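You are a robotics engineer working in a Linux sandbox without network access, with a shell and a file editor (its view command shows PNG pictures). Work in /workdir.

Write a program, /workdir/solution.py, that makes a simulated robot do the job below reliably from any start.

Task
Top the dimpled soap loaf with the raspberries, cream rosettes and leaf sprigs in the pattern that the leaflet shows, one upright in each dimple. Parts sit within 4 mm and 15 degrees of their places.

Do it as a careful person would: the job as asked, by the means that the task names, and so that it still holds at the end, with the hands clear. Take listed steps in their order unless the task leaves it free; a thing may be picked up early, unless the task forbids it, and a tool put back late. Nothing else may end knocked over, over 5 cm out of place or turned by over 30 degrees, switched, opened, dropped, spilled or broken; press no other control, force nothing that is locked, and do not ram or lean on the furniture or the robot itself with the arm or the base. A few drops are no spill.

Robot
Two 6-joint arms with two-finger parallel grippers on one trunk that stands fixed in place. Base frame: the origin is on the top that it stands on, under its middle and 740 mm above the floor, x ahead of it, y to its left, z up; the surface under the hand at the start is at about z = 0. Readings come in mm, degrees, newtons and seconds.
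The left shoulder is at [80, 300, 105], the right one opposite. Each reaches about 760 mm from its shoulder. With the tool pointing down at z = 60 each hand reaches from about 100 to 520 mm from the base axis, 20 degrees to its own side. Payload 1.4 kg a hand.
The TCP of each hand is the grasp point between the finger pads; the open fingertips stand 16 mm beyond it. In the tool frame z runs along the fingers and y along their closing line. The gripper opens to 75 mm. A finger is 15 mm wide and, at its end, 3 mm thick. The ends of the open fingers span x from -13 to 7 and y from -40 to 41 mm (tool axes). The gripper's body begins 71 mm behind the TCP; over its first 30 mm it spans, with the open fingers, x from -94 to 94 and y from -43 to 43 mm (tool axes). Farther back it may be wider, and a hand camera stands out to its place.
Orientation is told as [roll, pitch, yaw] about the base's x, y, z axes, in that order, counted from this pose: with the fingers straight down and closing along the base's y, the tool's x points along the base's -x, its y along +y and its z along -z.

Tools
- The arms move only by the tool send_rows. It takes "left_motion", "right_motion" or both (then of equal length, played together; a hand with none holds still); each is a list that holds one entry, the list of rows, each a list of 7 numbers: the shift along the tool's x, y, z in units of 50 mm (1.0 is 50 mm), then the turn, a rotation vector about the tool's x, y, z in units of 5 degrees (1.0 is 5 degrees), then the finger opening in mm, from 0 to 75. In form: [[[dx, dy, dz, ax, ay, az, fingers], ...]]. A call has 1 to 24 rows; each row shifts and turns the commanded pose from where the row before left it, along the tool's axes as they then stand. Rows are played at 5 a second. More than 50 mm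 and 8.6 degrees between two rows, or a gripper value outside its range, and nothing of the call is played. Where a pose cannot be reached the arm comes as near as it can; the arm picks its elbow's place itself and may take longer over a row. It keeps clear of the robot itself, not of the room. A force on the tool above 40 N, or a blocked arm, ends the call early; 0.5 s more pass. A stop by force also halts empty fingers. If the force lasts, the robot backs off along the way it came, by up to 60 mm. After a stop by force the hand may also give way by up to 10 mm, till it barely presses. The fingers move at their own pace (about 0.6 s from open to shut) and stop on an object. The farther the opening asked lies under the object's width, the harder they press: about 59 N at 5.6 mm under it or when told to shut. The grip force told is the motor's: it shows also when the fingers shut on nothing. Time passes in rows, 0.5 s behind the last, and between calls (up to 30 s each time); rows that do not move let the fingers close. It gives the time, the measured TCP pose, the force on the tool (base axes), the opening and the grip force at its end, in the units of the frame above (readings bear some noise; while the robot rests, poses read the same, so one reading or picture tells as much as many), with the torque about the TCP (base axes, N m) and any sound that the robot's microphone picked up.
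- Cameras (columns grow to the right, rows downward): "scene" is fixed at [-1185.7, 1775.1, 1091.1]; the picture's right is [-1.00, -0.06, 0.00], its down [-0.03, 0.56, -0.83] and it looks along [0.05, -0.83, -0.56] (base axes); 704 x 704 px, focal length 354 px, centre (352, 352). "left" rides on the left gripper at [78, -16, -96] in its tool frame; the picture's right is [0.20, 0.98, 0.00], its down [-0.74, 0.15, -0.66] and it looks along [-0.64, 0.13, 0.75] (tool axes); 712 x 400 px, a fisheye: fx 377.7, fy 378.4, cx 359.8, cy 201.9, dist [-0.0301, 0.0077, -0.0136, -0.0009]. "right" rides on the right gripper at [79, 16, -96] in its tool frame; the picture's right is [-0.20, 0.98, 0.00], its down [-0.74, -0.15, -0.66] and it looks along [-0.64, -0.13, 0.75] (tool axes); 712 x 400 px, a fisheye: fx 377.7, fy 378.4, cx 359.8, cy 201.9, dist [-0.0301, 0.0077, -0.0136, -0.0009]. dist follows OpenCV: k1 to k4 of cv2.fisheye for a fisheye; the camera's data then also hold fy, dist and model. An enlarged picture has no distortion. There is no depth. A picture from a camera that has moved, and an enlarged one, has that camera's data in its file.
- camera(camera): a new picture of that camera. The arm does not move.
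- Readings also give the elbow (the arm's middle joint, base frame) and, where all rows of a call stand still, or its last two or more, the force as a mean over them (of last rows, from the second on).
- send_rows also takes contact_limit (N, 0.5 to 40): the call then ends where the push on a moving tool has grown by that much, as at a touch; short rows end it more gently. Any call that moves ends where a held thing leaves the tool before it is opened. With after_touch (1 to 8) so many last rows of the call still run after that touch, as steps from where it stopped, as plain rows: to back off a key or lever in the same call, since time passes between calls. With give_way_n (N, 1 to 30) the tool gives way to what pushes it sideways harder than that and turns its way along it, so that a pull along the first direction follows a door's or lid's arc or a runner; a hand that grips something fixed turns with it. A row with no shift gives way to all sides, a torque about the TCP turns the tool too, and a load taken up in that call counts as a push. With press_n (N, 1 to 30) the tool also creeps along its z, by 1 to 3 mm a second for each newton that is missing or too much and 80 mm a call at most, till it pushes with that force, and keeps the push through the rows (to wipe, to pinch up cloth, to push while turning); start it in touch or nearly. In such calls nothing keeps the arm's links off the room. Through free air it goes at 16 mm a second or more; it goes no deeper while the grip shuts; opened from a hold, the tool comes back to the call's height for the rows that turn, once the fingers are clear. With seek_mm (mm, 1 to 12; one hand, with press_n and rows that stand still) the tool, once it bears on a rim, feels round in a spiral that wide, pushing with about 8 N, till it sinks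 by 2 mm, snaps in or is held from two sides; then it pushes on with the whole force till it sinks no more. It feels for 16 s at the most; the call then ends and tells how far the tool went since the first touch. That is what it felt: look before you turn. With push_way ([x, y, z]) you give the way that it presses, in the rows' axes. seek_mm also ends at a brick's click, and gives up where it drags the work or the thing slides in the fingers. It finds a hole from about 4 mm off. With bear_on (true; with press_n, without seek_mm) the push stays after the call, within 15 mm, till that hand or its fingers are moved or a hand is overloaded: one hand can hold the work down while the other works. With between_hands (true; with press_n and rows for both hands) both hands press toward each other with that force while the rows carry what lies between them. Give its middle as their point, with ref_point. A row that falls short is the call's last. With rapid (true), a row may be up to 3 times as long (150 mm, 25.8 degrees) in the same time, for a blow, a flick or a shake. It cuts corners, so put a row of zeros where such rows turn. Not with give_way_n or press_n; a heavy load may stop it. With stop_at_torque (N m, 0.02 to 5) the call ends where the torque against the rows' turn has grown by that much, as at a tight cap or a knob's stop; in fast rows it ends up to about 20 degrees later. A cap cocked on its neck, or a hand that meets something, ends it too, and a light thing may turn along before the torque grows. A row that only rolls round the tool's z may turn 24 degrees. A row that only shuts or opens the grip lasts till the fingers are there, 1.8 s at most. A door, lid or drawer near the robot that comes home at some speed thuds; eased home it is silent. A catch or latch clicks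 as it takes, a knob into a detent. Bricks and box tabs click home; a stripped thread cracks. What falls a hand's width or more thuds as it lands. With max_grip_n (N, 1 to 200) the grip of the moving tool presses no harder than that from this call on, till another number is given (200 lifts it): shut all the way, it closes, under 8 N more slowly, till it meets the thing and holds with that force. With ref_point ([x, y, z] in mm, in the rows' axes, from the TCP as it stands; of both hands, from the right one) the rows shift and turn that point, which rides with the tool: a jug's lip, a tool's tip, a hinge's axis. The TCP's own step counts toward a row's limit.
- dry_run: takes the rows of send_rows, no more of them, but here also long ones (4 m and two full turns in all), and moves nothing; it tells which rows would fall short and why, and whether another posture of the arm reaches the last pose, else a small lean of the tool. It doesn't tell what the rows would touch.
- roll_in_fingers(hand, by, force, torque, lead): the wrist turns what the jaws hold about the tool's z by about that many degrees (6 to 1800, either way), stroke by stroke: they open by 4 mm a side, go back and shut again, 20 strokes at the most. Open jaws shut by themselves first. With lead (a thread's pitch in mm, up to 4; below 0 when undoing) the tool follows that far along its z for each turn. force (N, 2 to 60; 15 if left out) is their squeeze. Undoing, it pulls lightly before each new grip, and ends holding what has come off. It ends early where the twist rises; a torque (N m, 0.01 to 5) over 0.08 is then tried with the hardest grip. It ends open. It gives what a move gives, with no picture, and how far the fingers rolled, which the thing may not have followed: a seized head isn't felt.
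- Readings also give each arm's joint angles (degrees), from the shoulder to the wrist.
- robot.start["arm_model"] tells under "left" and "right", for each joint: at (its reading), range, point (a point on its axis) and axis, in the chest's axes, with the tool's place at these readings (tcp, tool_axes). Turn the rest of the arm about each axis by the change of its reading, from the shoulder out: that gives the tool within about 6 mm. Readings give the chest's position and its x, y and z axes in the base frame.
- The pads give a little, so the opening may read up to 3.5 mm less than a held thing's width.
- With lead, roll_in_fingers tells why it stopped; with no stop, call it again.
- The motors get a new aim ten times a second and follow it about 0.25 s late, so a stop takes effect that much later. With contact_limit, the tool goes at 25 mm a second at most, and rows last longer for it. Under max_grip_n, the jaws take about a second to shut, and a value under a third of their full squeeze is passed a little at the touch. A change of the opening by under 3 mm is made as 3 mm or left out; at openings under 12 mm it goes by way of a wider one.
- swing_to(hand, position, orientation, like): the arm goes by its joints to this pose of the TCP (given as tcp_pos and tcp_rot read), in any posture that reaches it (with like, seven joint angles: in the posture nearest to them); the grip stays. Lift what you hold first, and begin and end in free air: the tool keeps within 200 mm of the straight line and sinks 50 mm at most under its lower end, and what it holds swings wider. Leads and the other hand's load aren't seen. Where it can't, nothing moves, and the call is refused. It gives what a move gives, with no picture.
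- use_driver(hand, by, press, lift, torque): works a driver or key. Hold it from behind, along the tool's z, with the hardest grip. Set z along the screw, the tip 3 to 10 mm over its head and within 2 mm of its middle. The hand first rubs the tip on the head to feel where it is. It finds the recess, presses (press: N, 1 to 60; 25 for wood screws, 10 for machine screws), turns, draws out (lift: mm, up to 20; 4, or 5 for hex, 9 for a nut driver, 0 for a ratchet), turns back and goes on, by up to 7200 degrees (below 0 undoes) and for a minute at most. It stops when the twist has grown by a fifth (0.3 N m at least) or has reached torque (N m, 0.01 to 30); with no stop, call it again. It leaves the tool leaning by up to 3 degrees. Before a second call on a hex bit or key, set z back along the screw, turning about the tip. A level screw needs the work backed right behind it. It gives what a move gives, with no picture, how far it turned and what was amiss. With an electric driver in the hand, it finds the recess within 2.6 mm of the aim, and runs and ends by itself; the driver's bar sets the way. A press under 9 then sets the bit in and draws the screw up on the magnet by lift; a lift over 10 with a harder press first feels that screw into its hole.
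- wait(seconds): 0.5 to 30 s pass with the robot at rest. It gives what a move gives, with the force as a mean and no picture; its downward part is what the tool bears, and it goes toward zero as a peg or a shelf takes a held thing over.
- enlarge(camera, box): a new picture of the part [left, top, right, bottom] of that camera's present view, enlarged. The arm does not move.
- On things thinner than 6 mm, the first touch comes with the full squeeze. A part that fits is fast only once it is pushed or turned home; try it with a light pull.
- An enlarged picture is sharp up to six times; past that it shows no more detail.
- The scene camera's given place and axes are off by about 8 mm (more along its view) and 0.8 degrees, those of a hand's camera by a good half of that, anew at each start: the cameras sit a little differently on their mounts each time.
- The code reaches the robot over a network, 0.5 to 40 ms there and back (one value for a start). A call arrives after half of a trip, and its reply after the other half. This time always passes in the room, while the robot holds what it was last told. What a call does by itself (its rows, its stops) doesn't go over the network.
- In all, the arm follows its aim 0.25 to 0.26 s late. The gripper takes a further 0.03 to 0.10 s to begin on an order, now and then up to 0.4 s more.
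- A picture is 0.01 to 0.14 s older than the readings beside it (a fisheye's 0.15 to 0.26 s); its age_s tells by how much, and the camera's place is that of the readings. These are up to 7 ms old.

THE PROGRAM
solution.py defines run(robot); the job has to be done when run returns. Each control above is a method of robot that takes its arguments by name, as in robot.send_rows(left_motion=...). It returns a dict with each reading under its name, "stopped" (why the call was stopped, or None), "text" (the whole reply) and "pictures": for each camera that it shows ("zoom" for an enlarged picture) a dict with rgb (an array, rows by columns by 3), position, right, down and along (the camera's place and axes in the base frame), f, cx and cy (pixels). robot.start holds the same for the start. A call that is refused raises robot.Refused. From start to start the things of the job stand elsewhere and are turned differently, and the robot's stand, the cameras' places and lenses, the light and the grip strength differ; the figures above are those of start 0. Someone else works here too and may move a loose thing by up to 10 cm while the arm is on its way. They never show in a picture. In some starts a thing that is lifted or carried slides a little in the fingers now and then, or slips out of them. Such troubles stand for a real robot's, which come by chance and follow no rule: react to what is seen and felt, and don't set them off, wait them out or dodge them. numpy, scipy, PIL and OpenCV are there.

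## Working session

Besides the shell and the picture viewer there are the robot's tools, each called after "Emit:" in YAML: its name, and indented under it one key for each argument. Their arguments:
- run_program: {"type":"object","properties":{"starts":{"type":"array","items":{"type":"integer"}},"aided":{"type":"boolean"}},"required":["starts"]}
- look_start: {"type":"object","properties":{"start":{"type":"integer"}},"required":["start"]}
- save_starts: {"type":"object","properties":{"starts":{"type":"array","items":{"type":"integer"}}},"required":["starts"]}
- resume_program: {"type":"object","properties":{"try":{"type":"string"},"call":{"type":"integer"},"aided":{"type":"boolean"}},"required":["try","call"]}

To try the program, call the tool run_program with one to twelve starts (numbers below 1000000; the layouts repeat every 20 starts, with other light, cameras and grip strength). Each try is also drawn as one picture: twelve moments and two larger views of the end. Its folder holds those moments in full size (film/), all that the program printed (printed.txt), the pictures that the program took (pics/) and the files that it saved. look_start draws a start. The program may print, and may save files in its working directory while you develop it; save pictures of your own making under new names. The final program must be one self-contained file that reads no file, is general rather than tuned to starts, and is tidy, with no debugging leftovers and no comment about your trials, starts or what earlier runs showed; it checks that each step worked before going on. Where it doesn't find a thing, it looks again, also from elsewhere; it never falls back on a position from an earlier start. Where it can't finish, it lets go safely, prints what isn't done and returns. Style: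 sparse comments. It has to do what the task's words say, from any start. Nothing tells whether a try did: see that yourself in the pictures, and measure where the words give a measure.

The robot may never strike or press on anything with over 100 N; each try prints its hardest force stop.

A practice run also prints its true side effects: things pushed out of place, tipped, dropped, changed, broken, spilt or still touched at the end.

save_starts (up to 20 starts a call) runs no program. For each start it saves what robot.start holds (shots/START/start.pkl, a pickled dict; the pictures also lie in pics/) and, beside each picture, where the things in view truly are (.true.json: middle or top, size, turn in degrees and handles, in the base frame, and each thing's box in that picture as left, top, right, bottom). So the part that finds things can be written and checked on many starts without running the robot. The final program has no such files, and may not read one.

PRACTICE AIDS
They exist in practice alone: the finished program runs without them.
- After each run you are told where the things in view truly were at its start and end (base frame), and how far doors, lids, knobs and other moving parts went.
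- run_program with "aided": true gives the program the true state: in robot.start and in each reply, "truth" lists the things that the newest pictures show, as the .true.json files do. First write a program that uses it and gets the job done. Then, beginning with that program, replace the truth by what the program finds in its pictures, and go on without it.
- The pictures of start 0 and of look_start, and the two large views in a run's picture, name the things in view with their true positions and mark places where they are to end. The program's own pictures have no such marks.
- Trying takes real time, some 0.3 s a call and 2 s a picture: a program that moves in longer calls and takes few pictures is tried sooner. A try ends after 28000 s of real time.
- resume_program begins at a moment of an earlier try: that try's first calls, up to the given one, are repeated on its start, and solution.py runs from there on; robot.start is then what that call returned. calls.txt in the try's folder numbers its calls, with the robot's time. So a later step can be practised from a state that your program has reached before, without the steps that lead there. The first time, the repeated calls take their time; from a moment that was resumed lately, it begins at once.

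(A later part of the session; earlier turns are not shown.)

View /workdir/pics/z39.png

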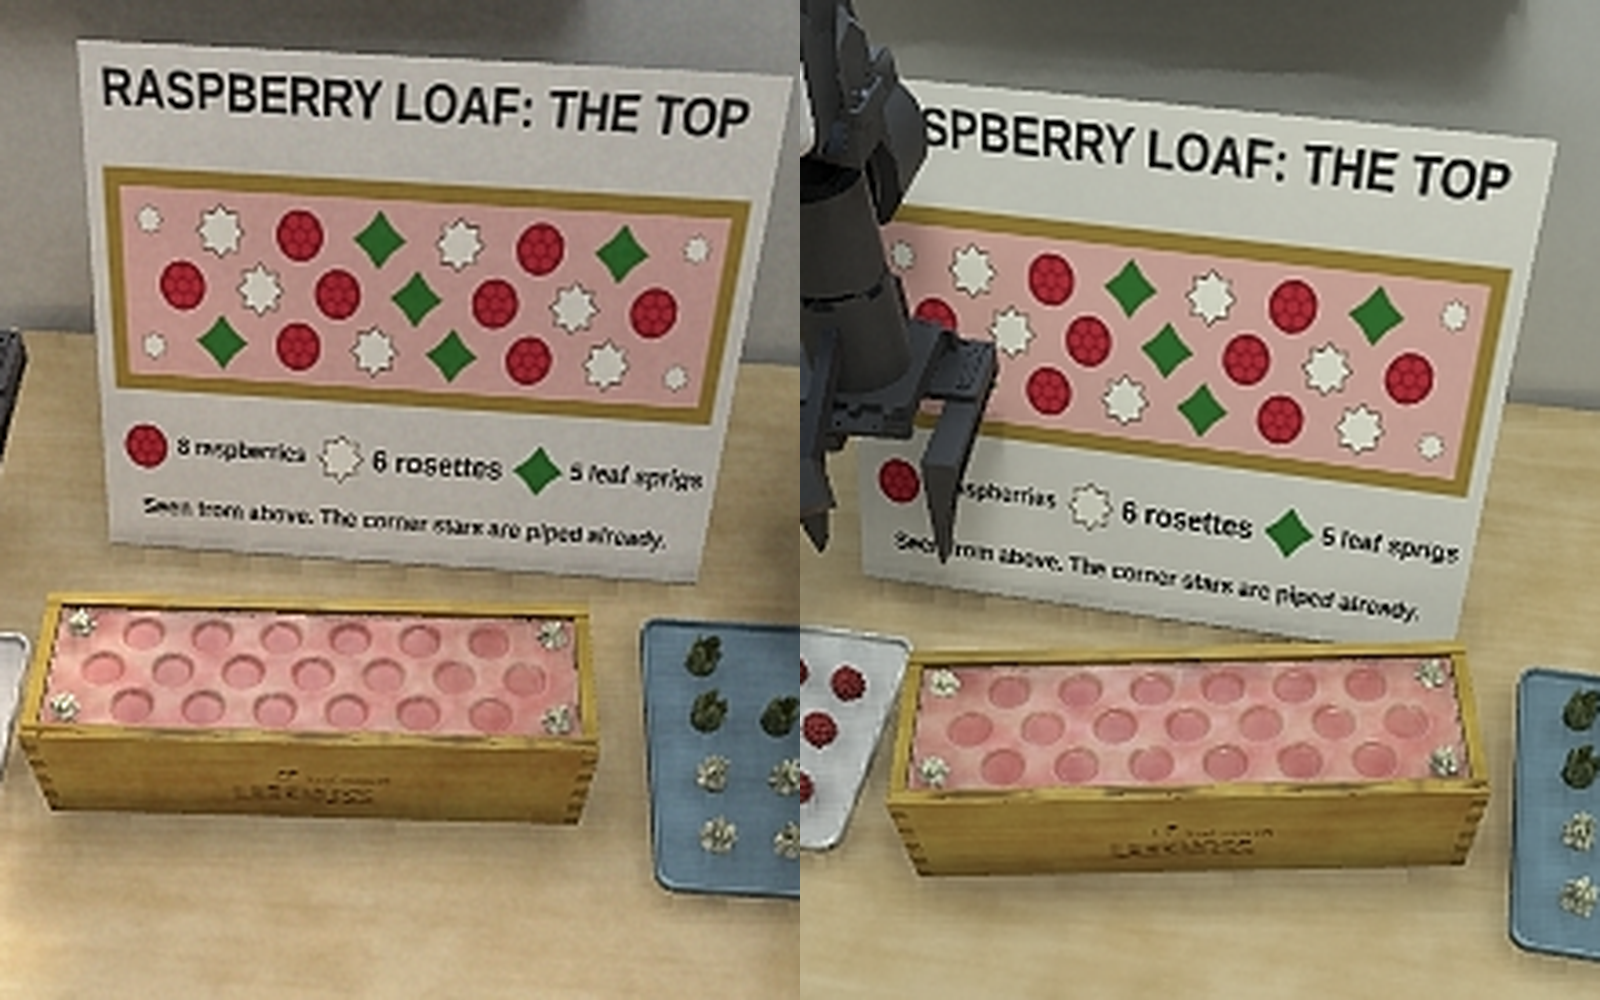

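View /workdir/pics/all_hand.png

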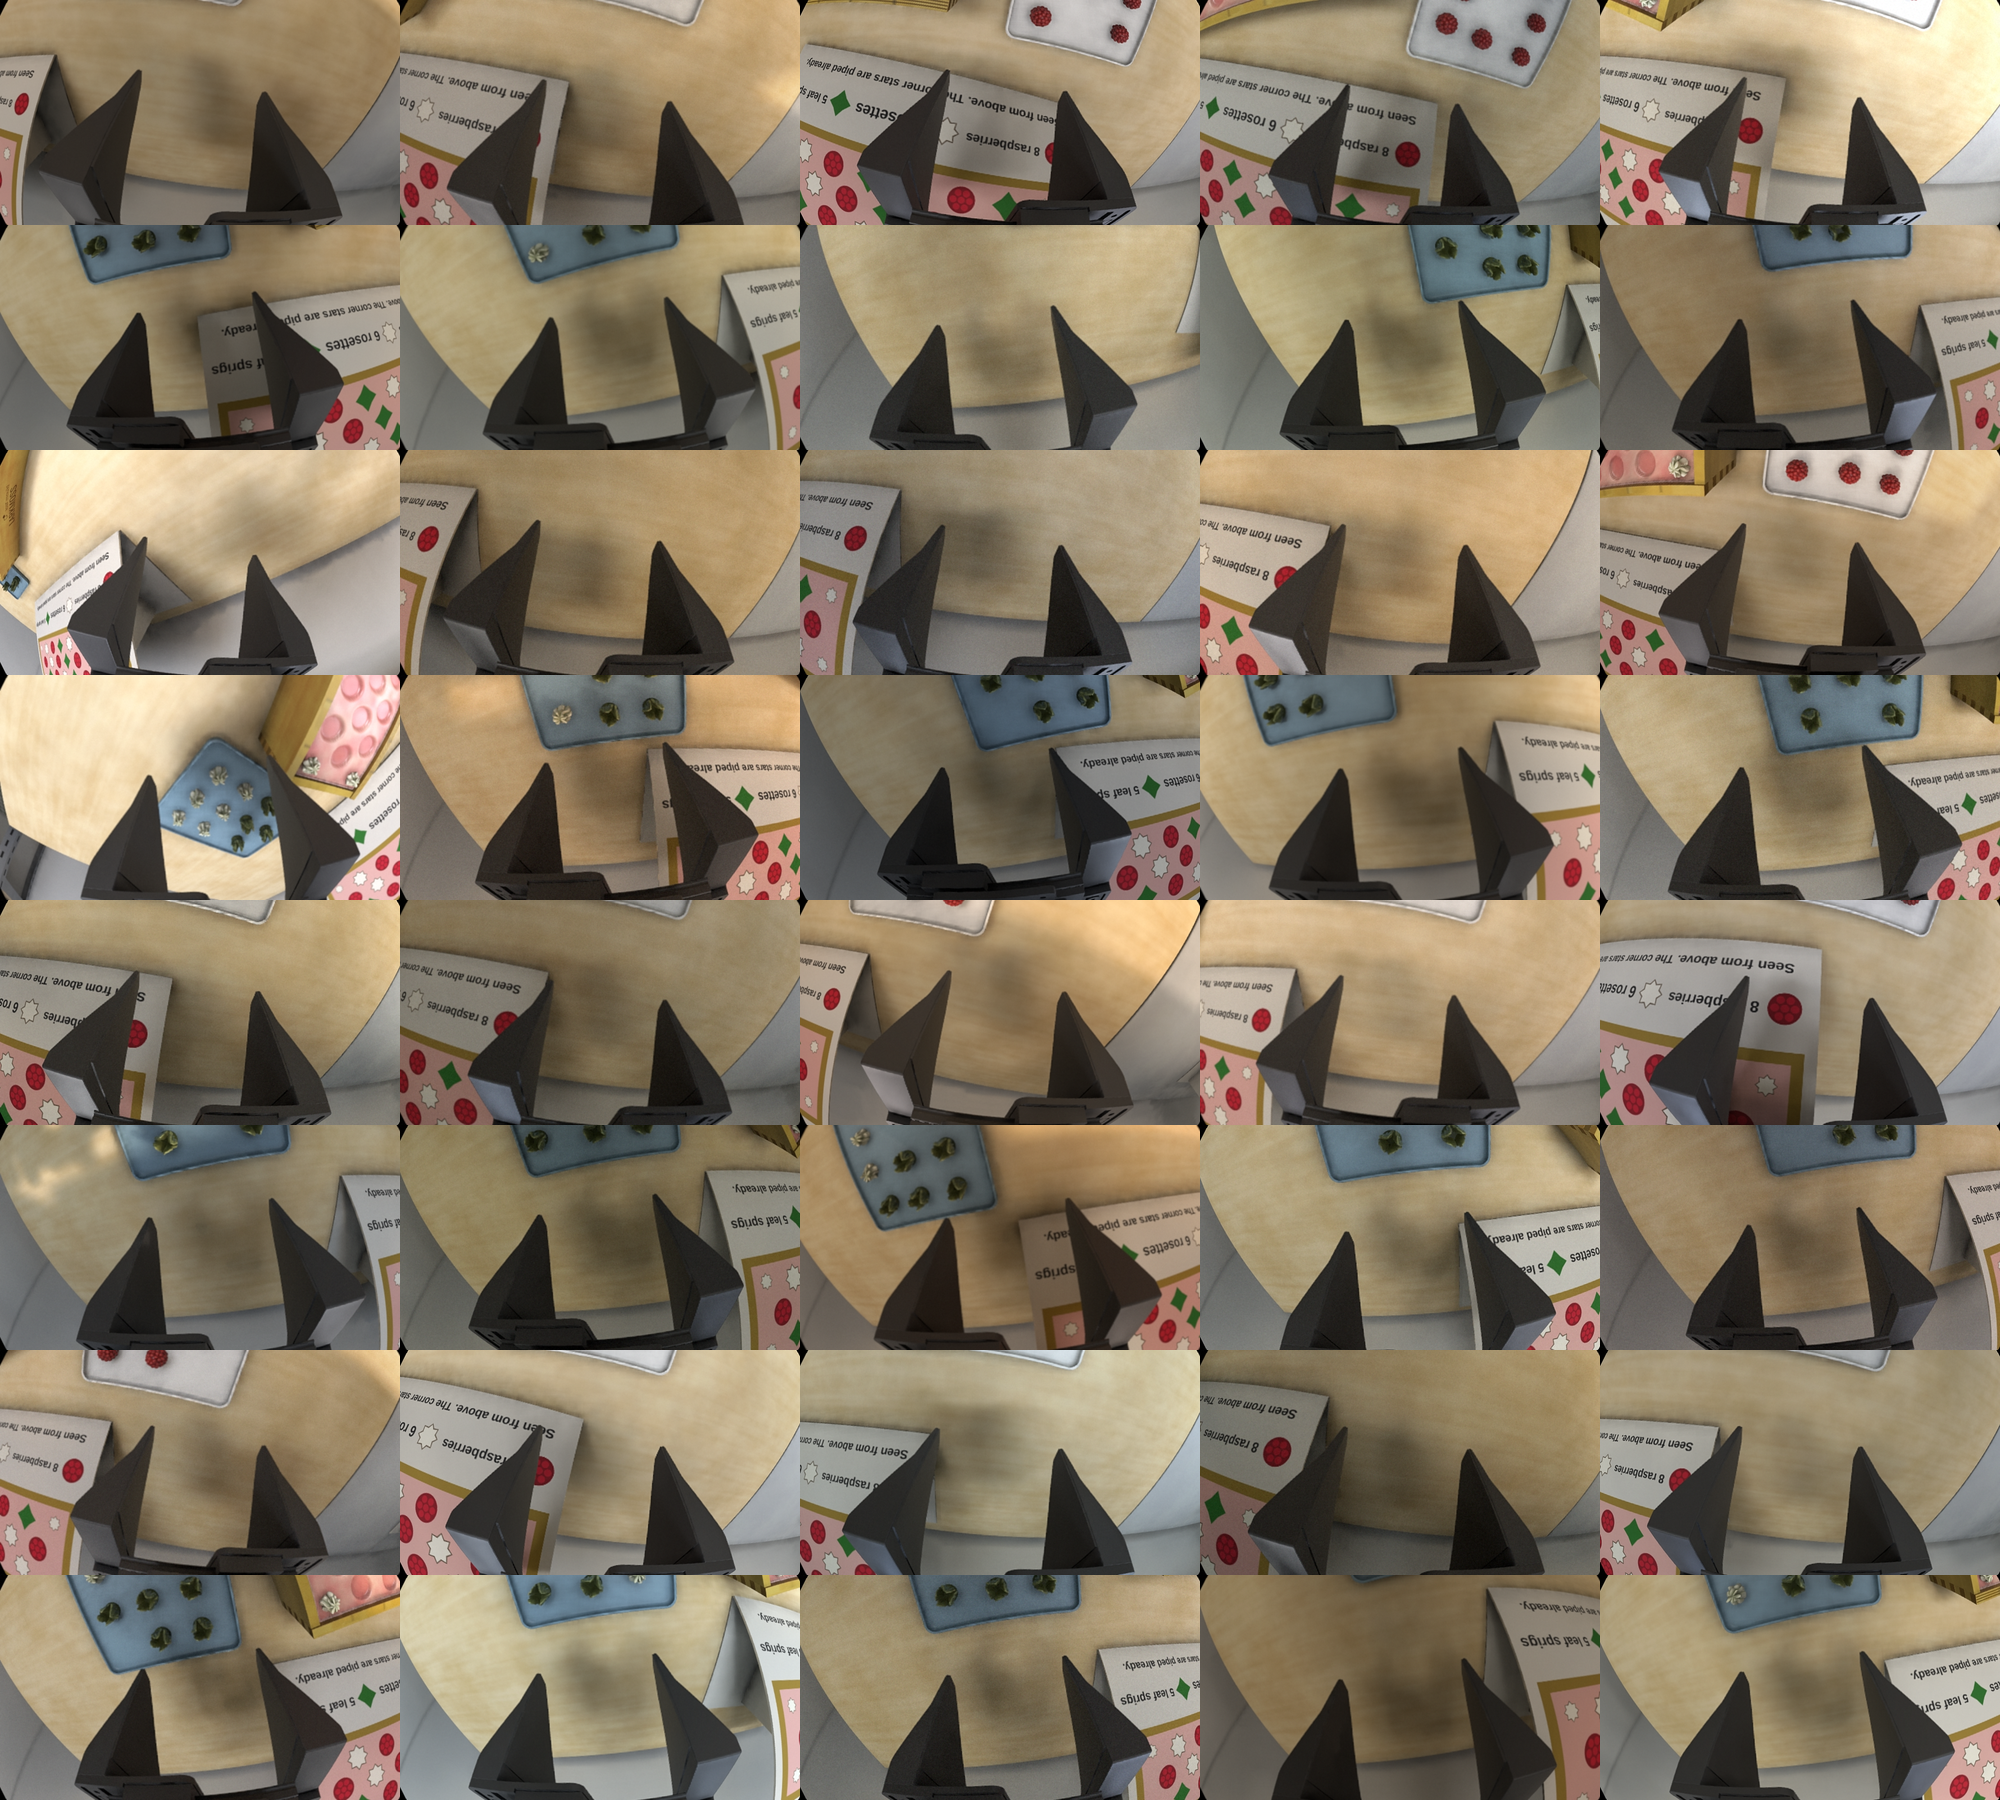

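```bash
mkdir -p /workdir/dev && cd /workdir/dev && cat > kin.py <<'EOF'
import numpy as np, cv2
from scipy.spatial.transform import Rotation as Rot
R0 = np.diag([-1.0, 1.0, -1.0])
def rv(v): return cv2.Rodrigues(np.asarray(v, float))[0]
def lg(R): return Rot.from_matrix(R).as_rotvec()
def rpy(a): return Rot.from_euler('xyz', a, degrees=True).as_matrix() @ R0
def to_rpy(R): return Rot.from_matrix(R @ R0).as_euler('xyz', degrees=True)
def T_(R, p):
    T = np.eye(4); T[:3, :3] = R; T[:3, 3] = p; return T
def inv(T): return T_(T[:3, :3].T, -T[:3, :3].T @ T[:3, 3])
def tool(p, yaw, tilt):
    return T_(rpy([0, -tilt, yaw]), p)
J = [0, 1, 3, 4, 5, 6]
class Kin:
    def __init__(s, start, side):
        m = start['arm_model'][side]
        C = np.array(start['chest axes'], float).T; c = np.array(start['chest position'], float)
        s.q0 = np.radians(np.array(m['at'])[J]); s.lim = np.radians(np.array(m['range'])[J])
        s.pt = np.array(m['point'])[J] @ C.T + c
        s.ax = np.array(m['axis'])[J] @ C.T; s.ax /= np.linalg.norm(s.ax, axis=1)[:, None]
        u, _, vt = np.linalg.svd(C @ np.array(m['tool_axes']).T)
        s.T0 = T_(u @ vt, C @ np.array(m['tcp']) + c)
    def fk(s, q, jac=False):
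        R = np.eye(3); t = np.zeros(3); P = []; A = []
        for i in range(6):
            P.append(R @ s.pt[i] + t); A.append(R @ s.ax[i])
            r = rv(s.ax[i] * (q[i] - s.q0[i]))
            t = t + R @ (s.pt[i] - r @ s.pt[i]); R = R @ r
        T = T_(R, t) @ s.T0
        if not jac: return T
        P = np.array(P); A = np.array(A)
        return T, np.vstack([np.cross(A, T[:3, 3] - P).T, A.T]), P
    def ik(s, T, q=None):
        q = s.q0.copy() if q is None else q.copy()
        w = np.array([1, 1, 1, 200, 200, 200.])
        for _ in range(40):
            F, Jm, _p = s.fk(q, True)
            e = np.r_[T[:3, 3] - F[:3, 3], lg(T[:3, :3] @ F[:3, :3].T)] * w
            if np.linalg.norm(e) < 0.05: break
            Jm = Jm * w[:, None]
            d = np.linalg.solve(Jm.T @ Jm + 25 * np.eye(6), Jm.T @ e)
            q = np.clip(q + d * min(1, 0.5 / np.abs(d).max()), s.lim[:, 0], s.lim[:, 1])
        return q, np.linalg.norm(e)
EOF
python3 -c "
from kin import *
import pickle
np.set_printoptions(precision=1,suppress=True,linewidth=150)
d=pickle.load(open('../shots/0/start.pkl','rb'))
k=Kin(d,'left')
for z in (15,95,130,170,220,280):
  for tilt in (-20,-10,0,10,15,20,25,30,40):
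    ok=[r for r in range(60,700,10) if (lambda q,e: e<0.1 and q[2]>np.radians(10) and abs(q[3])<np.radians(86))(*k.ik(tool([60+r,300,z],0,tilt)))]
    print(z,tilt,(min(ok),max(ok),len(ok)) if ok else None,end=' | ')
  print()
for r in (150,200,300,400,430): print(r,np.degrees(k.ik(tool([60+r,300,95],0,0))[0]))
for s in range(20):
  d=pickle.load(open(f'../shots/{s}/start.pkl','rb'))
  for side in ('left','right'):
    T=T_(rpy(d[side+'_tcp_rot']),d[side+'_tcp_pos']); p=d['pictures'][side]
    C=inv(T)@T_(np.c_[p['right'],p['down'],p['along']],p['position'])
    if side=='left': print(s,d[side+'_tcp_pos'],d[side+'_tcp_rot'],C[:3,3],np.degrees(lg(C[:3,:3])),p['f'],p['cx'],p['cy'],p['dist'])
"

```

```text
15 -20 (60, 350, 30) | 15 -10 (60, 410, 36) | 15 0 (60, 460, 41) | 15 10 (60, 510, 46) | 15 15 (60, 530, 48) | 15 20 (60, 550, 50) | 15 25 (60, 570, 52) | 15 30 (60, 590, 54) | 15 40 (110, 640, 54) | 
95 -20 (60, 240, 19) | 95 -10 (60, 330, 28) | 95 0 (60, 410, 36) | 95 10 (60, 470, 42) | 95 15 (60, 490, 44) | 95 20 (60, 520, 47) | 95 25 (60, 540, 49) | 95 30 (60, 560, 51) | 95 40 (60, 610, 56) | 
130 -20 None | 130 -10 (120, 250, 14) | 130 0 (90, 360, 28) | 130 10 (70, 440, 38) | 130 15 (70, 470, 41) | 130 20 (60, 500, 45) | 130 25 (60, 520, 47) | 130 30 (60, 550, 50) | 130 40 (60, 590, 54) | 
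170 -20 None | 170 -10 None | 170 0 (200, 250, 6) | 170 10 (120, 390, 28) | 170 15 (100, 430, 34) | 170 20 (90, 470, 39) | 170 25 (80, 500, 43) | 170 30 (70, 520, 46) | 170 40 (60, 570, 52) | 
220 -20 None | 220 -10 None | 220 0 None | 220 10 None | 220 15 (200, 340, 15) | 220 20 (160, 400, 25) | 220 25 (130, 450, 33) | 220 30 (110, 480, 38) | 220 40 (80, 540, 47) | 
280 -20 None | 280 -10 None | 280 0 None | 280 10 None | 280 15 None | 280 20 None | 280 25 None | 280 30 (200, 390, 20) | 280 40 (130, 480, 36) | 
150 [  0.  -17.  125.8  71.2  90.    0. ]
200 [  0.   -5.7 116.8  68.8  90.    0. ]
300 [ 0.  16.  93.1 70.9 90.   0. ]
400 [ 0.  41.2 55.4 83.4 90.   0. ]
430 [ 0.  54.1 32.  88.  90.   0. ]
0 [392.7, 296.7, 114.7] [-0.2, 2.3, 0.0] [ 78.4 -16.3 -96.5] [-34.3 -27.9  74.7] 377.7 359.8 201.9 [-0.  0. -0. -0.]
1 [397.3, 296.2, 112.3] [-0.4, 1.2, 0.0] [ 78.5 -16.  -96.7] [-34.4 -28.   74.7] 377.7 359.8 201.9 [-0.  0. -0. -0.]
2 [306.4, 296.9, 125.1] [-0.3, 0.6, 0.1] [ 78.1 -15.9 -96.4] [-34.3 -27.9  74.7] 377.7 359.8 201.9 [-0.  0. -0. -0.]
3 [397.3, 296.2, 112.4] [-0.4, 1.2, 0.0] [ 77.5 -16.4 -95.8] [-34.4 -28.   74.7] 377.7 359.8 201.9 [-0.  0. -0. -0.]
4 [397.8, 296.2, 118.5] [-0.4, 1.0, 0.0] [ 78.2 -16.2 -96.4] [-34.3 -27.9  74.7] 377.7 359.8 201.9 [-0.  0. -0. -0.]
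5 [294.8, 243.9, 147.5] [0.2, 1.9, -0.1] [ 77.9 -15.9 -96. ] [-34.4 -28.   74.5] 377.7 359.8 201.9 [-0.  0. -0. -0.]
6 [400.2, 296.4, 104.3] [-0.3, 0.5, 0.0] [ 78.2 -16.3 -96.3] [-34.3 -28.1  74.6] 377.7 359.8 201.9 [-0.  0. -0. -0.]
7 [398.0, 296.3, 124.0] [-0.4, 1.0, 0.0] [ 78.4 -16.1 -96.2] [-34.4 -28.   74.7] 377.7 359.8 201.9 [-0.  0. -0. -0.]
8 [398.1, 296.6, 108.9] [-0.3, 0.9, 0.1] [ 78.4 -16.5 -96.4] [-34.3 -28.   74.7] 377.7 359.8 201.9 [-0.  0. -0. -0.]
9 [392.8, 296.1, 114.8] [-0.3, 2.3, 0.0] [ 78.4 -16.1 -96.5] [-34.3 -28.   74.7] 377.7 359.8 201.9 [-0.  0. -0. -0.]
10 [397.4, 297.0, 112.2] [-0.2, 1.1, 0.1] [ 78.1 -16.6 -96.8] [-34.3 -28.   74.7] 377.7 359.8 201.9 [-0.  0. -0. -0.]
11 [396.6, 296.3, 112.5] [-0.3, 1.3, 0.1] [ 78.1 -16.1 -96.6] [-34.3 -28.   74.7] 377.7 359.8 201.9 [-0.  0. -0. -0.]
12 [394.8, 296.6, 116.6] [-0.3, 1.7, 0.0] [ 78.3 -16.  -96.3] [-34.4 -28.   74.7] 377.7 359.8 201.9 [-0.  0. -0. -0.]
13 [393.5, 296.4, 113.3] [-0.3, 2.1, 0.1] [ 78.2 -16.1 -96.3] [-34.2 -28.   74.7] 377.7 359.8 201.9 [-0.  0. -0. -0.]
14 [398.8, 296.3, 115.1] [-0.4, 0.4, -0.1] [ 78.4 -16.2 -96.3] [-34.4 -28.   74.7] 377.7 359.8 201.9 [-0.  0. -0. -0.]
15 [397.6, 295.9, 111.8] [-0.5, 1.0, 0.0] [ 78.1 -15.9 -96.5] [-34.4 -28.1  74.7] 377.7 359.8 201.9 [-0.  0. -0. -0.]
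16 [398.7, 296.0, 117.2] [-0.4, 0.8, 0.0] [ 78.4 -16.2 -96.4] [-34.4 -27.9  74.7] 377.7 359.8 201.9 [-0.  0. -0. -0.]
17 [393.9, 297.1, 112.9] [-0.2, 2.0, 0.1] [ 78.4 -16.2 -96.4] [-34.4 -27.8  74.6] 377.7 359.8 201.9 [-0.  0. -0. -0.]
18 [398.3, 296.3, 106.8] [-0.3, 0.9, 0.0] [ 78.6 -16.1 -96.4] [-34.3 -28.   74.7] 377.7 359.8 201.9 [-0.  0. -0. -0.]
19 [398.7, 296.4, 112.1] [-0.3, 0.7, 0.0] [ 78.5 -16.4 -96.5] [-34.3 -27.8  74.6] 377.7 359.8 201.9 [-0.  0. -0. -0.]
```

```bash
cd /workdir/dev && cat > ex_common.py <<'EOF'
import pickle, time
LOG = []
def keep(tag, r, **kw):
    d = {k: v for k, v in r.items() if k != 'pictures'}
    d['pictures'] = {c: dict(p) for c, p in r.get('pictures', {}).items()}
    LOG.append((tag, d, kw))
def dump(): pickle.dump(LOG, open('log.pkl', 'wb'))
class Arm:
    def __init__(s, robot, side):
        s.r = robot; s.side = side; s.kin = Kin(robot.start, side)
        s.last = robot.start; s.cmd = s.pose(); s.open = 75.
    def pose(s): return T_(rpy(s.last[s.side + '_tcp_rot']), s.last[s.side + '_tcp_pos'])
    def rows(s, T, step=30., turn=6., n=None):
        d = T[:3, 3] - s.cmd[:3, 3]; w = lg(s.cmd[:3, :3].T @ T[:3, :3])
        n = n or max(1, int(np.ceil(max(np.linalg.norm(d) / step, np.degrees(np.linalg.norm(w)) / turn))))
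        out = []
        for i in range(n):
            R = s.cmd[:3, :3] @ rv(w * i / n)
            out.append([*(R.T @ d / n / 50), *(np.degrees(w) / n / 5), s.open])
        s.cmd = T.copy()
        return [[float(x) for x in r] for r in out]
    def go(s, T, hold=0, kw={}, **k):
        rows = s.rows(T, **k) + [[0.] * 6 + [s.open]] * hold
        for i in range(0, len(rows), 24):
            s.last = s.r.send_rows(**{s.side + '_motion': [rows[i:i + 24]]}, **kw)
        return s.last
    def err(s):
        P = s.pose(); return np.round(np.r_[P[:3, 3] - s.cmd[:3, 3], np.degrees(lg(P[:3, :3] @ s.cmd[:3, :3].T))], 1)
EOF
cat > ex1.py <<'EOF'
def run(robot):
    keep('start', robot.start)
    print([k for k in robot.start], dir(robot))
    print(robot.start.get('truth'))
    L, R = Arm(robot, 'left'), Arm(robot, 'right')
    for i in range(2):
        t = time.time(); r = L.go(L.cmd, hold=1); print('dt', time.time() - t, list(r['pictures']), L.err())
    print(r['text'])
    for A, sg in ((L, 1), (R, -1)):
        for name, T in [('back', tool([300, sg * 300, 150], 0, 10)), ('tray', tool([260, sg * 300, 150], 0, 8)), ('tray2', tool([200, sg * 300, 150], 0, 8)),
                  ('in', tool([220, sg * 150, 170], -sg * 30, 15)), ('in2', tool([230, sg * 50 - 50, 160], -sg * 45, 12)), ('in3', tool([250, -60, 130], -sg * 50, 12)), ('out', tool([220, sg * 200, 170], -sg * 30, 15)), ('home', tool([220, sg * 330, 170], 0, 15))]:
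            t = time.time(); r = A.go(T); print(name, 'dt %.1f' % (time.time() - t), r['time_s'], A.err(), r[A.side + '_ft_force'], r['stopped'], list(r['pictures']))
            r = robot.camera(camera=A.side); keep(A.side + name, r, cmd=T); print('   cam', list(r), list(r['pictures']))
    r = robot.enlarge(camera='scene', box=[40, 240, 220, 400]); keep('zoom', r)
    print({k: (v if k != 'rgb' else v.shape) for k, v in r['pictures']['zoom'].items()})
    r = robot.enlarge(camera='right', box=[256, 100, 456, 300]); keep('zoom2', r)
    print({k: (v if k != 'rgb' else v.shape) for k, v in r['pictures']['zoom'].items()})
    dump()
EOF
cat kin.py ex_common.py ex1.py > ../solution.py
```

```text
(no output)
```

Emit:
run_program:
  starts: [0]
  aided: true

```text
start 0: the program ran to its end; ended at 24 s after 36 calls; force stops 0; side effects: none; picture: runs/003_start0/film.png
truly, at the start (base frame, mm): dimpled soap loaf middle [247.0, -66.0, 44.0], turned 110.0 degrees; raspberry embed middle [322.0, 190.0, 14.0], turned -65.0 degrees; raspberry embed middle [272.0, 281.0, 14.0], turned 51.0 degrees; raspberry embed middle [272.0, 235.0, 14.0], turned 98.0 degrees; raspberry embed middle [272.0, 189.0, 14.0], turned 145.0 degrees; raspberry embed middle [318.0, 281.0, 14.0], turned -168.0 degrees; raspberry embed middle [318.0, 235.0, 14.0], turned -121.0 degrees; cream rosette middle [223.0, -299.0, 15.0], turned -90.0 degrees; cream rosette middle [223.0, -345.0, 15.0], turned -43.0 degrees; cream rosette middle [223.0, -391.0, 15.0], turned 4.0 degrees; cream rosette middle [269.0, -299.0, 15.0], turned 51.0 degrees; cream rosette middle [269.0, -345.0, 15.0], turned 98.0 degrees; cream rosette middle [269.0, -391.0, 15.0], turned 145.0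 degrees; leaf sprig middle [317.0, -336.0, 17.0], turned -143.0 degrees; leaf sprig middle [351.0, -400.0, 17.0], turned 8.0 degrees; leaf sprig middle [315.0, -391.0, 17.0], turned 4.0 degrees
truly, at the end (base frame, mm): dimpled soap loaf middle [247.0, -66.0, 44.0], turned 110.0 degrees; raspberry embed middle [322.0, 190.0, 14.0], turned -65.0 degrees; raspberry embed middle [226.0, 235.0, 14.0], turned -43.0 degrees; raspberry embed middle [226.0, 189.0, 14.0], turned 4.0 degrees; raspberry embed middle [272.0, 281.0, 14.0], turned 51.0 degrees; raspberry embed middle [272.0, 235.0, 14.0], turned 98.0 degrees; raspberry embed middle [272.0, 189.0, 14.0], turned 145.0 degrees; raspberry embed middle [318.0, 281.0, 14.0], turned -168.0 degrees; raspberry embed middle [318.0, 235.0, 14.0], turned -121.0 degrees; cream rosette middle [223.0, -299.0, 15.0], turned -90.0 degrees; cream rosette middle [223.0, -345.0, 15.0], turned -43.0 degrees; cream rosette middle [223.0, -391.0, 15.0], turned 4.0 degrees; cream rosette middle [269.0, -299.0, 15.0], turned 51.0 degrees; cream rosette middle [269.0, -345.0, 15.0], turned 98.0 degrees; cream rosette middle [269.0, -391.0, 15.0], turned 145.0 degrees; leaf sprig middle [317.0, -336.0, 17.0], turned -143.0 degrees
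ictures'] ['left']
tray2 dt 1.1 5.1 [ 3.6  0.2  0.8 -0.1 -0.4 -0.1] [1.6, 0.5, -0.3] None []
   cam ['stopped', 'text', 'taken', 'truth', 'pictures'] ['left']
in dt 1.7 6.9 [-2.1  2.1 -0.1 -0.1  0.5  0.3] [-1.2, 2.9, -4.0] None []
   cam ['stopped', 'text', 'taken', 'truth', 'pictures'] ['left']
in2 dt 2.2 8.6 [-0.8  1.  -0.3 -0.  -0.3  0.6] [-2.3, 3.7, -3.0] None []
   cam ['stopped', 'text', 'taken', 'truth', 'pictures'] ['left']
in3 dt 1.6 9.8 [-0.4  2.3  1.6 -0.  -0.1  0.3] [-0.5, 1.4, 0.1] None []
   cam ['stopped', 'text', 'taken', 'truth', 'pictures'] ['left']
out dt 2.5 12.1 [ 2.3 -2.7  2.   0.1 -0.4  0.3] [-0.2, -1.7, 1.9] None []
   cam ['stopped', 'text', 'taken', 'truth', 'pictures'] ['left']
home dt 2.1 13.7 [-0.1  0.3  0.8  0.2  0.1  0.3] [-1.7, -1.6, -1.8] None []
   cam ['stopped', 'text', 'taken', 'truth', 'pictures'] ['left']
back dt 1.6 15.0 [ 1.3  1.9 -1.6  0.2  0.3  0. ] [3.3, -1.4, 1.5] None []
   cam ['stopped', 'text', 'taken', 'truth', 'pictures'] ['right']
tray dt 1.2 16.0 [ 2.  -0.6 -0.2  0.  -0.  -0.1] [3.6, -0.5, 2.6] None []
   cam ['stopped', 'text', 'taken', 'truth', 'pictures'] ['right']
tray2 dt 1.4 16.9 [ 1.8 -1.1 -0.1 -0.  -0.1 -0.1] [1.7, 0.6, 1.5] None []
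   cam ['stopped', 'text', 'taken', 'truth', 'pictures'] ['right']
in dt 1.5 18.7 [-1.4 -1.1 -0.4 -0.1  0.3  0.1] [-2.1, -2.3, -3.1] None []
   cam ['stopped', 'text', 'taken', 'truth', 'pictures'] ['right']
in2 dt 1.3 19.8 [-0.3 -3.  -0.7 -0.2 -0.1 -0.6] [-1.2, -2.0, -2.0] None []
   cam ['stopped', 'text', 'taken', 'truth', 'pictures'] ['right']
in3 dt 1.1 20.8 [-1.2 -2.2  0.9  0.  -0.3 -0.5] [-2.3, -3.6, -3.2] None []
   cam ['stopped', 'text', 'taken', 'truth', 'pictures'] ['right']
out dt 1.4 22.3 [ 1.3  0.7  0.2 -0.  -0.1  0.3] [0.1, 2.1, 2.8] None []
   cam ['stopped', 'text', 'taken', 'truth', 'pictures'] ['right']
home dt 1.4 23.9 [ 0.  -1.9  0.4 -0.2  0.  -0.3] [-2.3, 1.4, -2.5] None []
   cam ['stopped', 'text', 'taken', 'truth', 'pictures'] ['right']
{'position': array([-1185.7,  1775.1,  1091.1]), 'right': array([-0.9981, -0.0615,  0.    ]), 'down': array([-0.0344,  0.5586, -0.8287]), 'along': array([ 0.051 , -0.8271, -0.5597]), 'f': 1382.6, 'cx': 1220.3, 'cy': 477.2, 'age_s': 0.076, 'rgb': (704, 704, 3)}
{'position': array([ 119.6, -315.1,  242.8]), 'right': array([0.2004, 0.9784, 0.0504]), 'down': array([ 0.5431, -0.1539,  0.8254]), 'along': array([ 0.8154, -0.1381, -0.5623]), 'f': 1274.9, 'cx': 370.1, 'cy': 363.0, 'age_s': 0.207, 'rgb': (712, 712, 3)}
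```

```bash
cd /workdir; ls -R runs/003_start0 | head -70; head -c 5000 runs/003_start0/printed.txt; cat runs/003_start0/calls.txt | head -8
cat > dev/view.py <<'EOF'
import pickle, sys, numpy as np, cv2
from PIL import Image
def mosaic(ims, cols, out, scale=1.0, labels=None):
    h = max(i.shape[0] for i in ims); w = max(i.shape[1] for i in ims)
    rows = (len(ims) + cols - 1) // cols
    W = np.zeros((rows * h, cols * w, 3), np.uint8)
    for k, im in enumerate(ims):
        im = np.ascontiguousarray(im).copy()
        if im.ndim == 2: im = np.dstack([im] * 3)
        if labels: cv2.putText(im, str(labels[k]), (5, 18), 0, 0.55, (0, 255, 255), 1, cv2.LINE_AA)
        W[k // cols * h:k // cols * h + im.shape[0], k % cols * w:k % cols * w + im.shape[1]] = im
    if scale != 1: W = cv2.resize(W, None, fx=scale, fy=scale, interpolation=cv2.INTER_AREA if scale < 1 else cv2.INTER_CUBIC)
    Image.fromarray(W).save(out)
EOF
cd dev; python3 -c "
from view import *
L=pickle.load(open('../runs/003_start0/log.pkl','rb'))
sel=[l for l in L if l[0] in ('lefttray','lefttray2','leftin','leftin2','leftin3','righttray','righttray2','rightin','rightin2','rightin3')]
mosaic([list(l[1]['pictures'].values())[0]['rgb'] for l in sel],2,'../pics/v.png',labels=[l[0] for l in sel])
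"
```

```text
runs/003_start0:
calls.txt
film
film.png
log.pkl
pics
printed.txt
solution.py

runs/003_start0/film:
00_0s.png
01_0s.png
02_5s.png
03_5s.png
04_12s.png
05_12s.png
06_19s.png
07_19s.png
08_24s.png
09_24s.png
10_24s.png
11_24s.png

runs/003_start0/pics:
000_left.json
000_left.png
000_right.json
000_right.png
000_scene.json
000_scene.png
004_left.json
004_left.png
006_left.json
006_left.png
009_left.json
009_left.png
011_left.json
011_left.png
013_left.json
013_left.png
015_left.json
015_left.png
018_left.json
018_left.png
020_left.json
020_left.png
022_right.json
022_right.png
024_right.json
024_right.png
026_right.json
026_right.png
029_right.json
029_right.png
031_right.json
031_right.png
033_right.json
033_right.png
035_right.json
035_right.png
038_right.json
038_right.png
039_zoom.json
039_zoom.png
040_zoom.json
040_zoom.png
['stopped', 'text', 'time_s', 'left_tcp_pos', 'left_tcp_rot', 'left_ft_force', 'left_moment', 'left_grip_width', 'left_gripper_force', 'left_joint angles', 'left_elbow', 'right_tcp_pos', 'right_tcp_rot', 'right_ft_force', 'right_moment', 'right_grip_width', 'right_gripper_force', 'right_joint angles', 'right_elbow', 'chest position', 'chest axes', 'truth', 'pictures', 'arm_model'] ['Refused', '__class__', '__delattr__', '__dict__', '__dir__', '__doc__', '__eq__', '__firstlineno__', '__format__', '__ge__', '__getattr__', '__getattribute__', '__getstate__', '__gt__', '__hash__', '__init__', '__init_subclass__', '__le__', '__lt__', '__module__', '__ne__', '__new__', '__reduce__', '__reduce_ex__', '__repr__', '__setattr__', '__sizeof__', '__static_attributes__', '__str__', '__subclasshook__', '__weakref__', '_answer', '_n', 'start']
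[{'name': 'dimpled soap loaf', 'centre': [247.0, -66.0, 44.0], 'size': [332.0, 108.0, 87.0], 'yaw': 110.0, 'tilt': 0, 'foot_top_z': [0.0, 87.0]}, {'name': 'raspberry embed', 'centre': [322.0, 190.0, 14.0], 'size': [21.0, 21.0, 20.0], 'yaw': -65.0, 'tilt': 0, 'foot_top_z': [4.0, 24.0]}, {'name': 'raspberry embed', 'centre': [272.0, 281.0, 14.0], 'size': [21.0, 21.0, 20.0], 'yaw': 51.0, 'tilt': 0, 'foot_top_z': [4.0, 24.0]}, {'name': 'raspberry embed', 'centre': [272.0, 235.0, 14.0], 'size': [21.0, 21.0, 20.0], 'yaw': 98.0, 'tilt': 0, 'foot_top_z': [4.0, 24.0]}, {'name': 'raspberry embed', 'centre': [272.0, 189.0, 14.0], 'size': [21.0, 21.0, 20.0], 'yaw': 145.0, 'tilt': 0, 'foot_top_z': [4.0, 24.0]}, {'name': 'raspberry embed', 'centre': [318.0, 281.0, 14.0], 'size': [21.0, 21.0, 20.0], 'yaw': -168.0, 'tilt': 0, 'foot_top_z': [4.0, 24.0]}, {'name': 'raspberry embed', 'centre': [318.0, 235.0, 14.0], 'size': [21.0, 21.0, 20.0], 'yaw': -121.0, 'tilt': 0, 'foot_top_z': [4.0, 24.0]}, {'name': 'cream rosette', 'centre': [223.0, -299.0, 15.0], 'size': [22.0, 20.0, 21.0], 'yaw': -90.0, 'tilt': 0, 'foot_top_z': [4.0, 26.0]}, {'name': 'cream rosette', 'centre': [223.0, -345.0, 15.0], 'size': [22.0, 20.0, 21.0], 'yaw': -43.0, 'tilt': 0, 'foot_top_z': [4.0, 26.0]}, {'name': 'cream rosette', 'centre': [223.0, -391.0, 15.0], 'size': [22.0, 20.0, 21.0], 'yaw': 4.0, 'tilt': 0, 'foot_top_z': [4.0, 26.0]}, {'name': 'cream rosette', 'centre': [269.0, -299.0, 15.0], 'size': [22.0, 20.0, 21.0], 'yaw': 51.0, 'tilt': 0, 'foot_top_z': [4.0, 26.0]}, {'name': 'cream rosette', 'centre': [269.0, -345.0, 15.0], 'size': [22.0, 20.0, 21.0], 'yaw': 98.0, 'tilt': 0, 'foot_top_z': [4.0, 26.0]}, {'name': 'cream rosette', 'centre': [269.0, -391.0, 15.0], 'size': [22.0, 20.0, 21.0], 'yaw': 145.0, 'tilt': 0, 'foot_top_z':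 [4.0, 26.0]}, {'name': 'leaf sprig', 'centre': [317.0, -336.0, 17.0], 'size': [21.0, 21.0, 26.0], 'yaw': -143.0, 'tilt': 0, 'foot_top_z': [4.0, 30.0]}, {'name': 'leaf sprig', 'centre': [351.0, -400.0, 17.0], 'size': [21.0, 21.0, 26.0], 'yaw': 8.0, 'tilt': 0, 'foot_top_z': [4.0, 30.0]}, {'name': 'leaf sprig', 'centre': [315.0, -391.0, 17.0], 'size': [21.0, 21.0, 26.0], 'yaw': 4.0, 'tilt': 0, 'foot_top_z': [4.0, 30.0]}]
dt 1.158888816833496 [] [-0.1 -0.2  0.  -0.1  0.   0. ]
dt 1.2550101280212402 [] [-0.1 -0.2  0.  -0.1  0.   0. ]
time_s: 1.9
left_tcp_pos: [392.6, 296.5, 114.7]
left_tcp_rot: [-0.3, 2.3, 0.0]
left_ft_force: [0.7, 0.7, 0.0]
left_mean force: [-0.13, -0.35, -0.14]
left_moment: [-0.02, 0.0, 0.0]
left_grip_width: 75.0
left_gripper_force: 0.1
left_joint angles: [0.4, 25.6, 0.0, 75.9, 80.8, 89.7, 0.4]
left_elbow: [194.0, 298.9, 342.9]
right_tcp_pos: [398.6, -296.0, 119.1]
right_tcp_rot: [0.3, 1.7, -0.2]
right_ft_force: [-1.0, 0.3, 0.2]
right_mean force: [-0.12, 0.36, 0.19]
right_moment: [-0.02, 0.0, 0.01]
right_grip_width: 75.0
right_gripper_force: 0.0
right_joint angles: [0.4, 26.5, 0.0, 73.4, 81.7, 89.7, 0.6]
right_elbow: [197.9, -299.1, 341.0]
left joints allow a turn about the tool's z of: [120.0, -120.0]
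chest position: [-0.1, -0.0, 105.1]
chest axes: [[1.0, 0.0, 0.0], [0.0, 1.0, 0.0], [0.0, 0.0, 1.0]]
back dt 1.6 3.2 [ 1.7 -0.8  0.9 -0.3 -0.1 -0.1] [-0.6, 0.2, -1.5] None []
   cam ['stopped', 'text', 'taken', 'truth', 'pictures'] ['left']
tray dt 1.3 4.2 [ 2.6  0.4  0.  -0.1 -0.3  0.1] [0.7, 0.0, 0.4] None []
   cam ['stopped', 'text', 'taken', 'truth', 'pictures'] ['left']
tray2 dt 1.1 5.1 [ 3.6  0.2  0.8 -0.1 -0.4 -0.1] [1.6, 0.5, -0.3] None []
   cam ['stopped', 'text', 'taken', 'truth', 'pictures'] ['left']
in dt 1.7 6.9 [-2.1  2.1 -0.1 -0.1  0.5  0.3] [-1.2, 2.9, -4.0] None []
   cam ['stopped', 'text', 'taken', 'truth', 'pictures'] ['left']
in2 dt 2.2 8.6 [-0.8  1.  -0.3 -0.  -0.3  0.6] [-2.3, 3.7, -3.0] None []
   cam ['stopped', 'text', 'taken', 'truth', 'pictures'] ['left']
in3 dt 1.6 9.8 [-0.4  2.3  1.6 -0.  -0.1  0.3] [-0.5, 1.4, 0.1] None []
   cam ['stopped', 'text', 'taken', 'truth', 'pictures'] ['left']
out dt 2.5 12.1 [ 2.3 -2.7  2.   0.1 -0.4  0.3] [-0.2, -1.7, 1.9] None []
   cam ['stopped', 'text', 'taken', 'truth', 'pictures'] ['left']
home dt 2.1 13.7 [-0.1  0.3  0.8  0.1 0.9 s send_rows
2 1.9 s send_rows
3 3.2 s send_rows
4 3.2 s camera
5 4.2 s send_rows
6 4.2 s camera
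7 5.1 s send_rows
8 5.1 s camera
```

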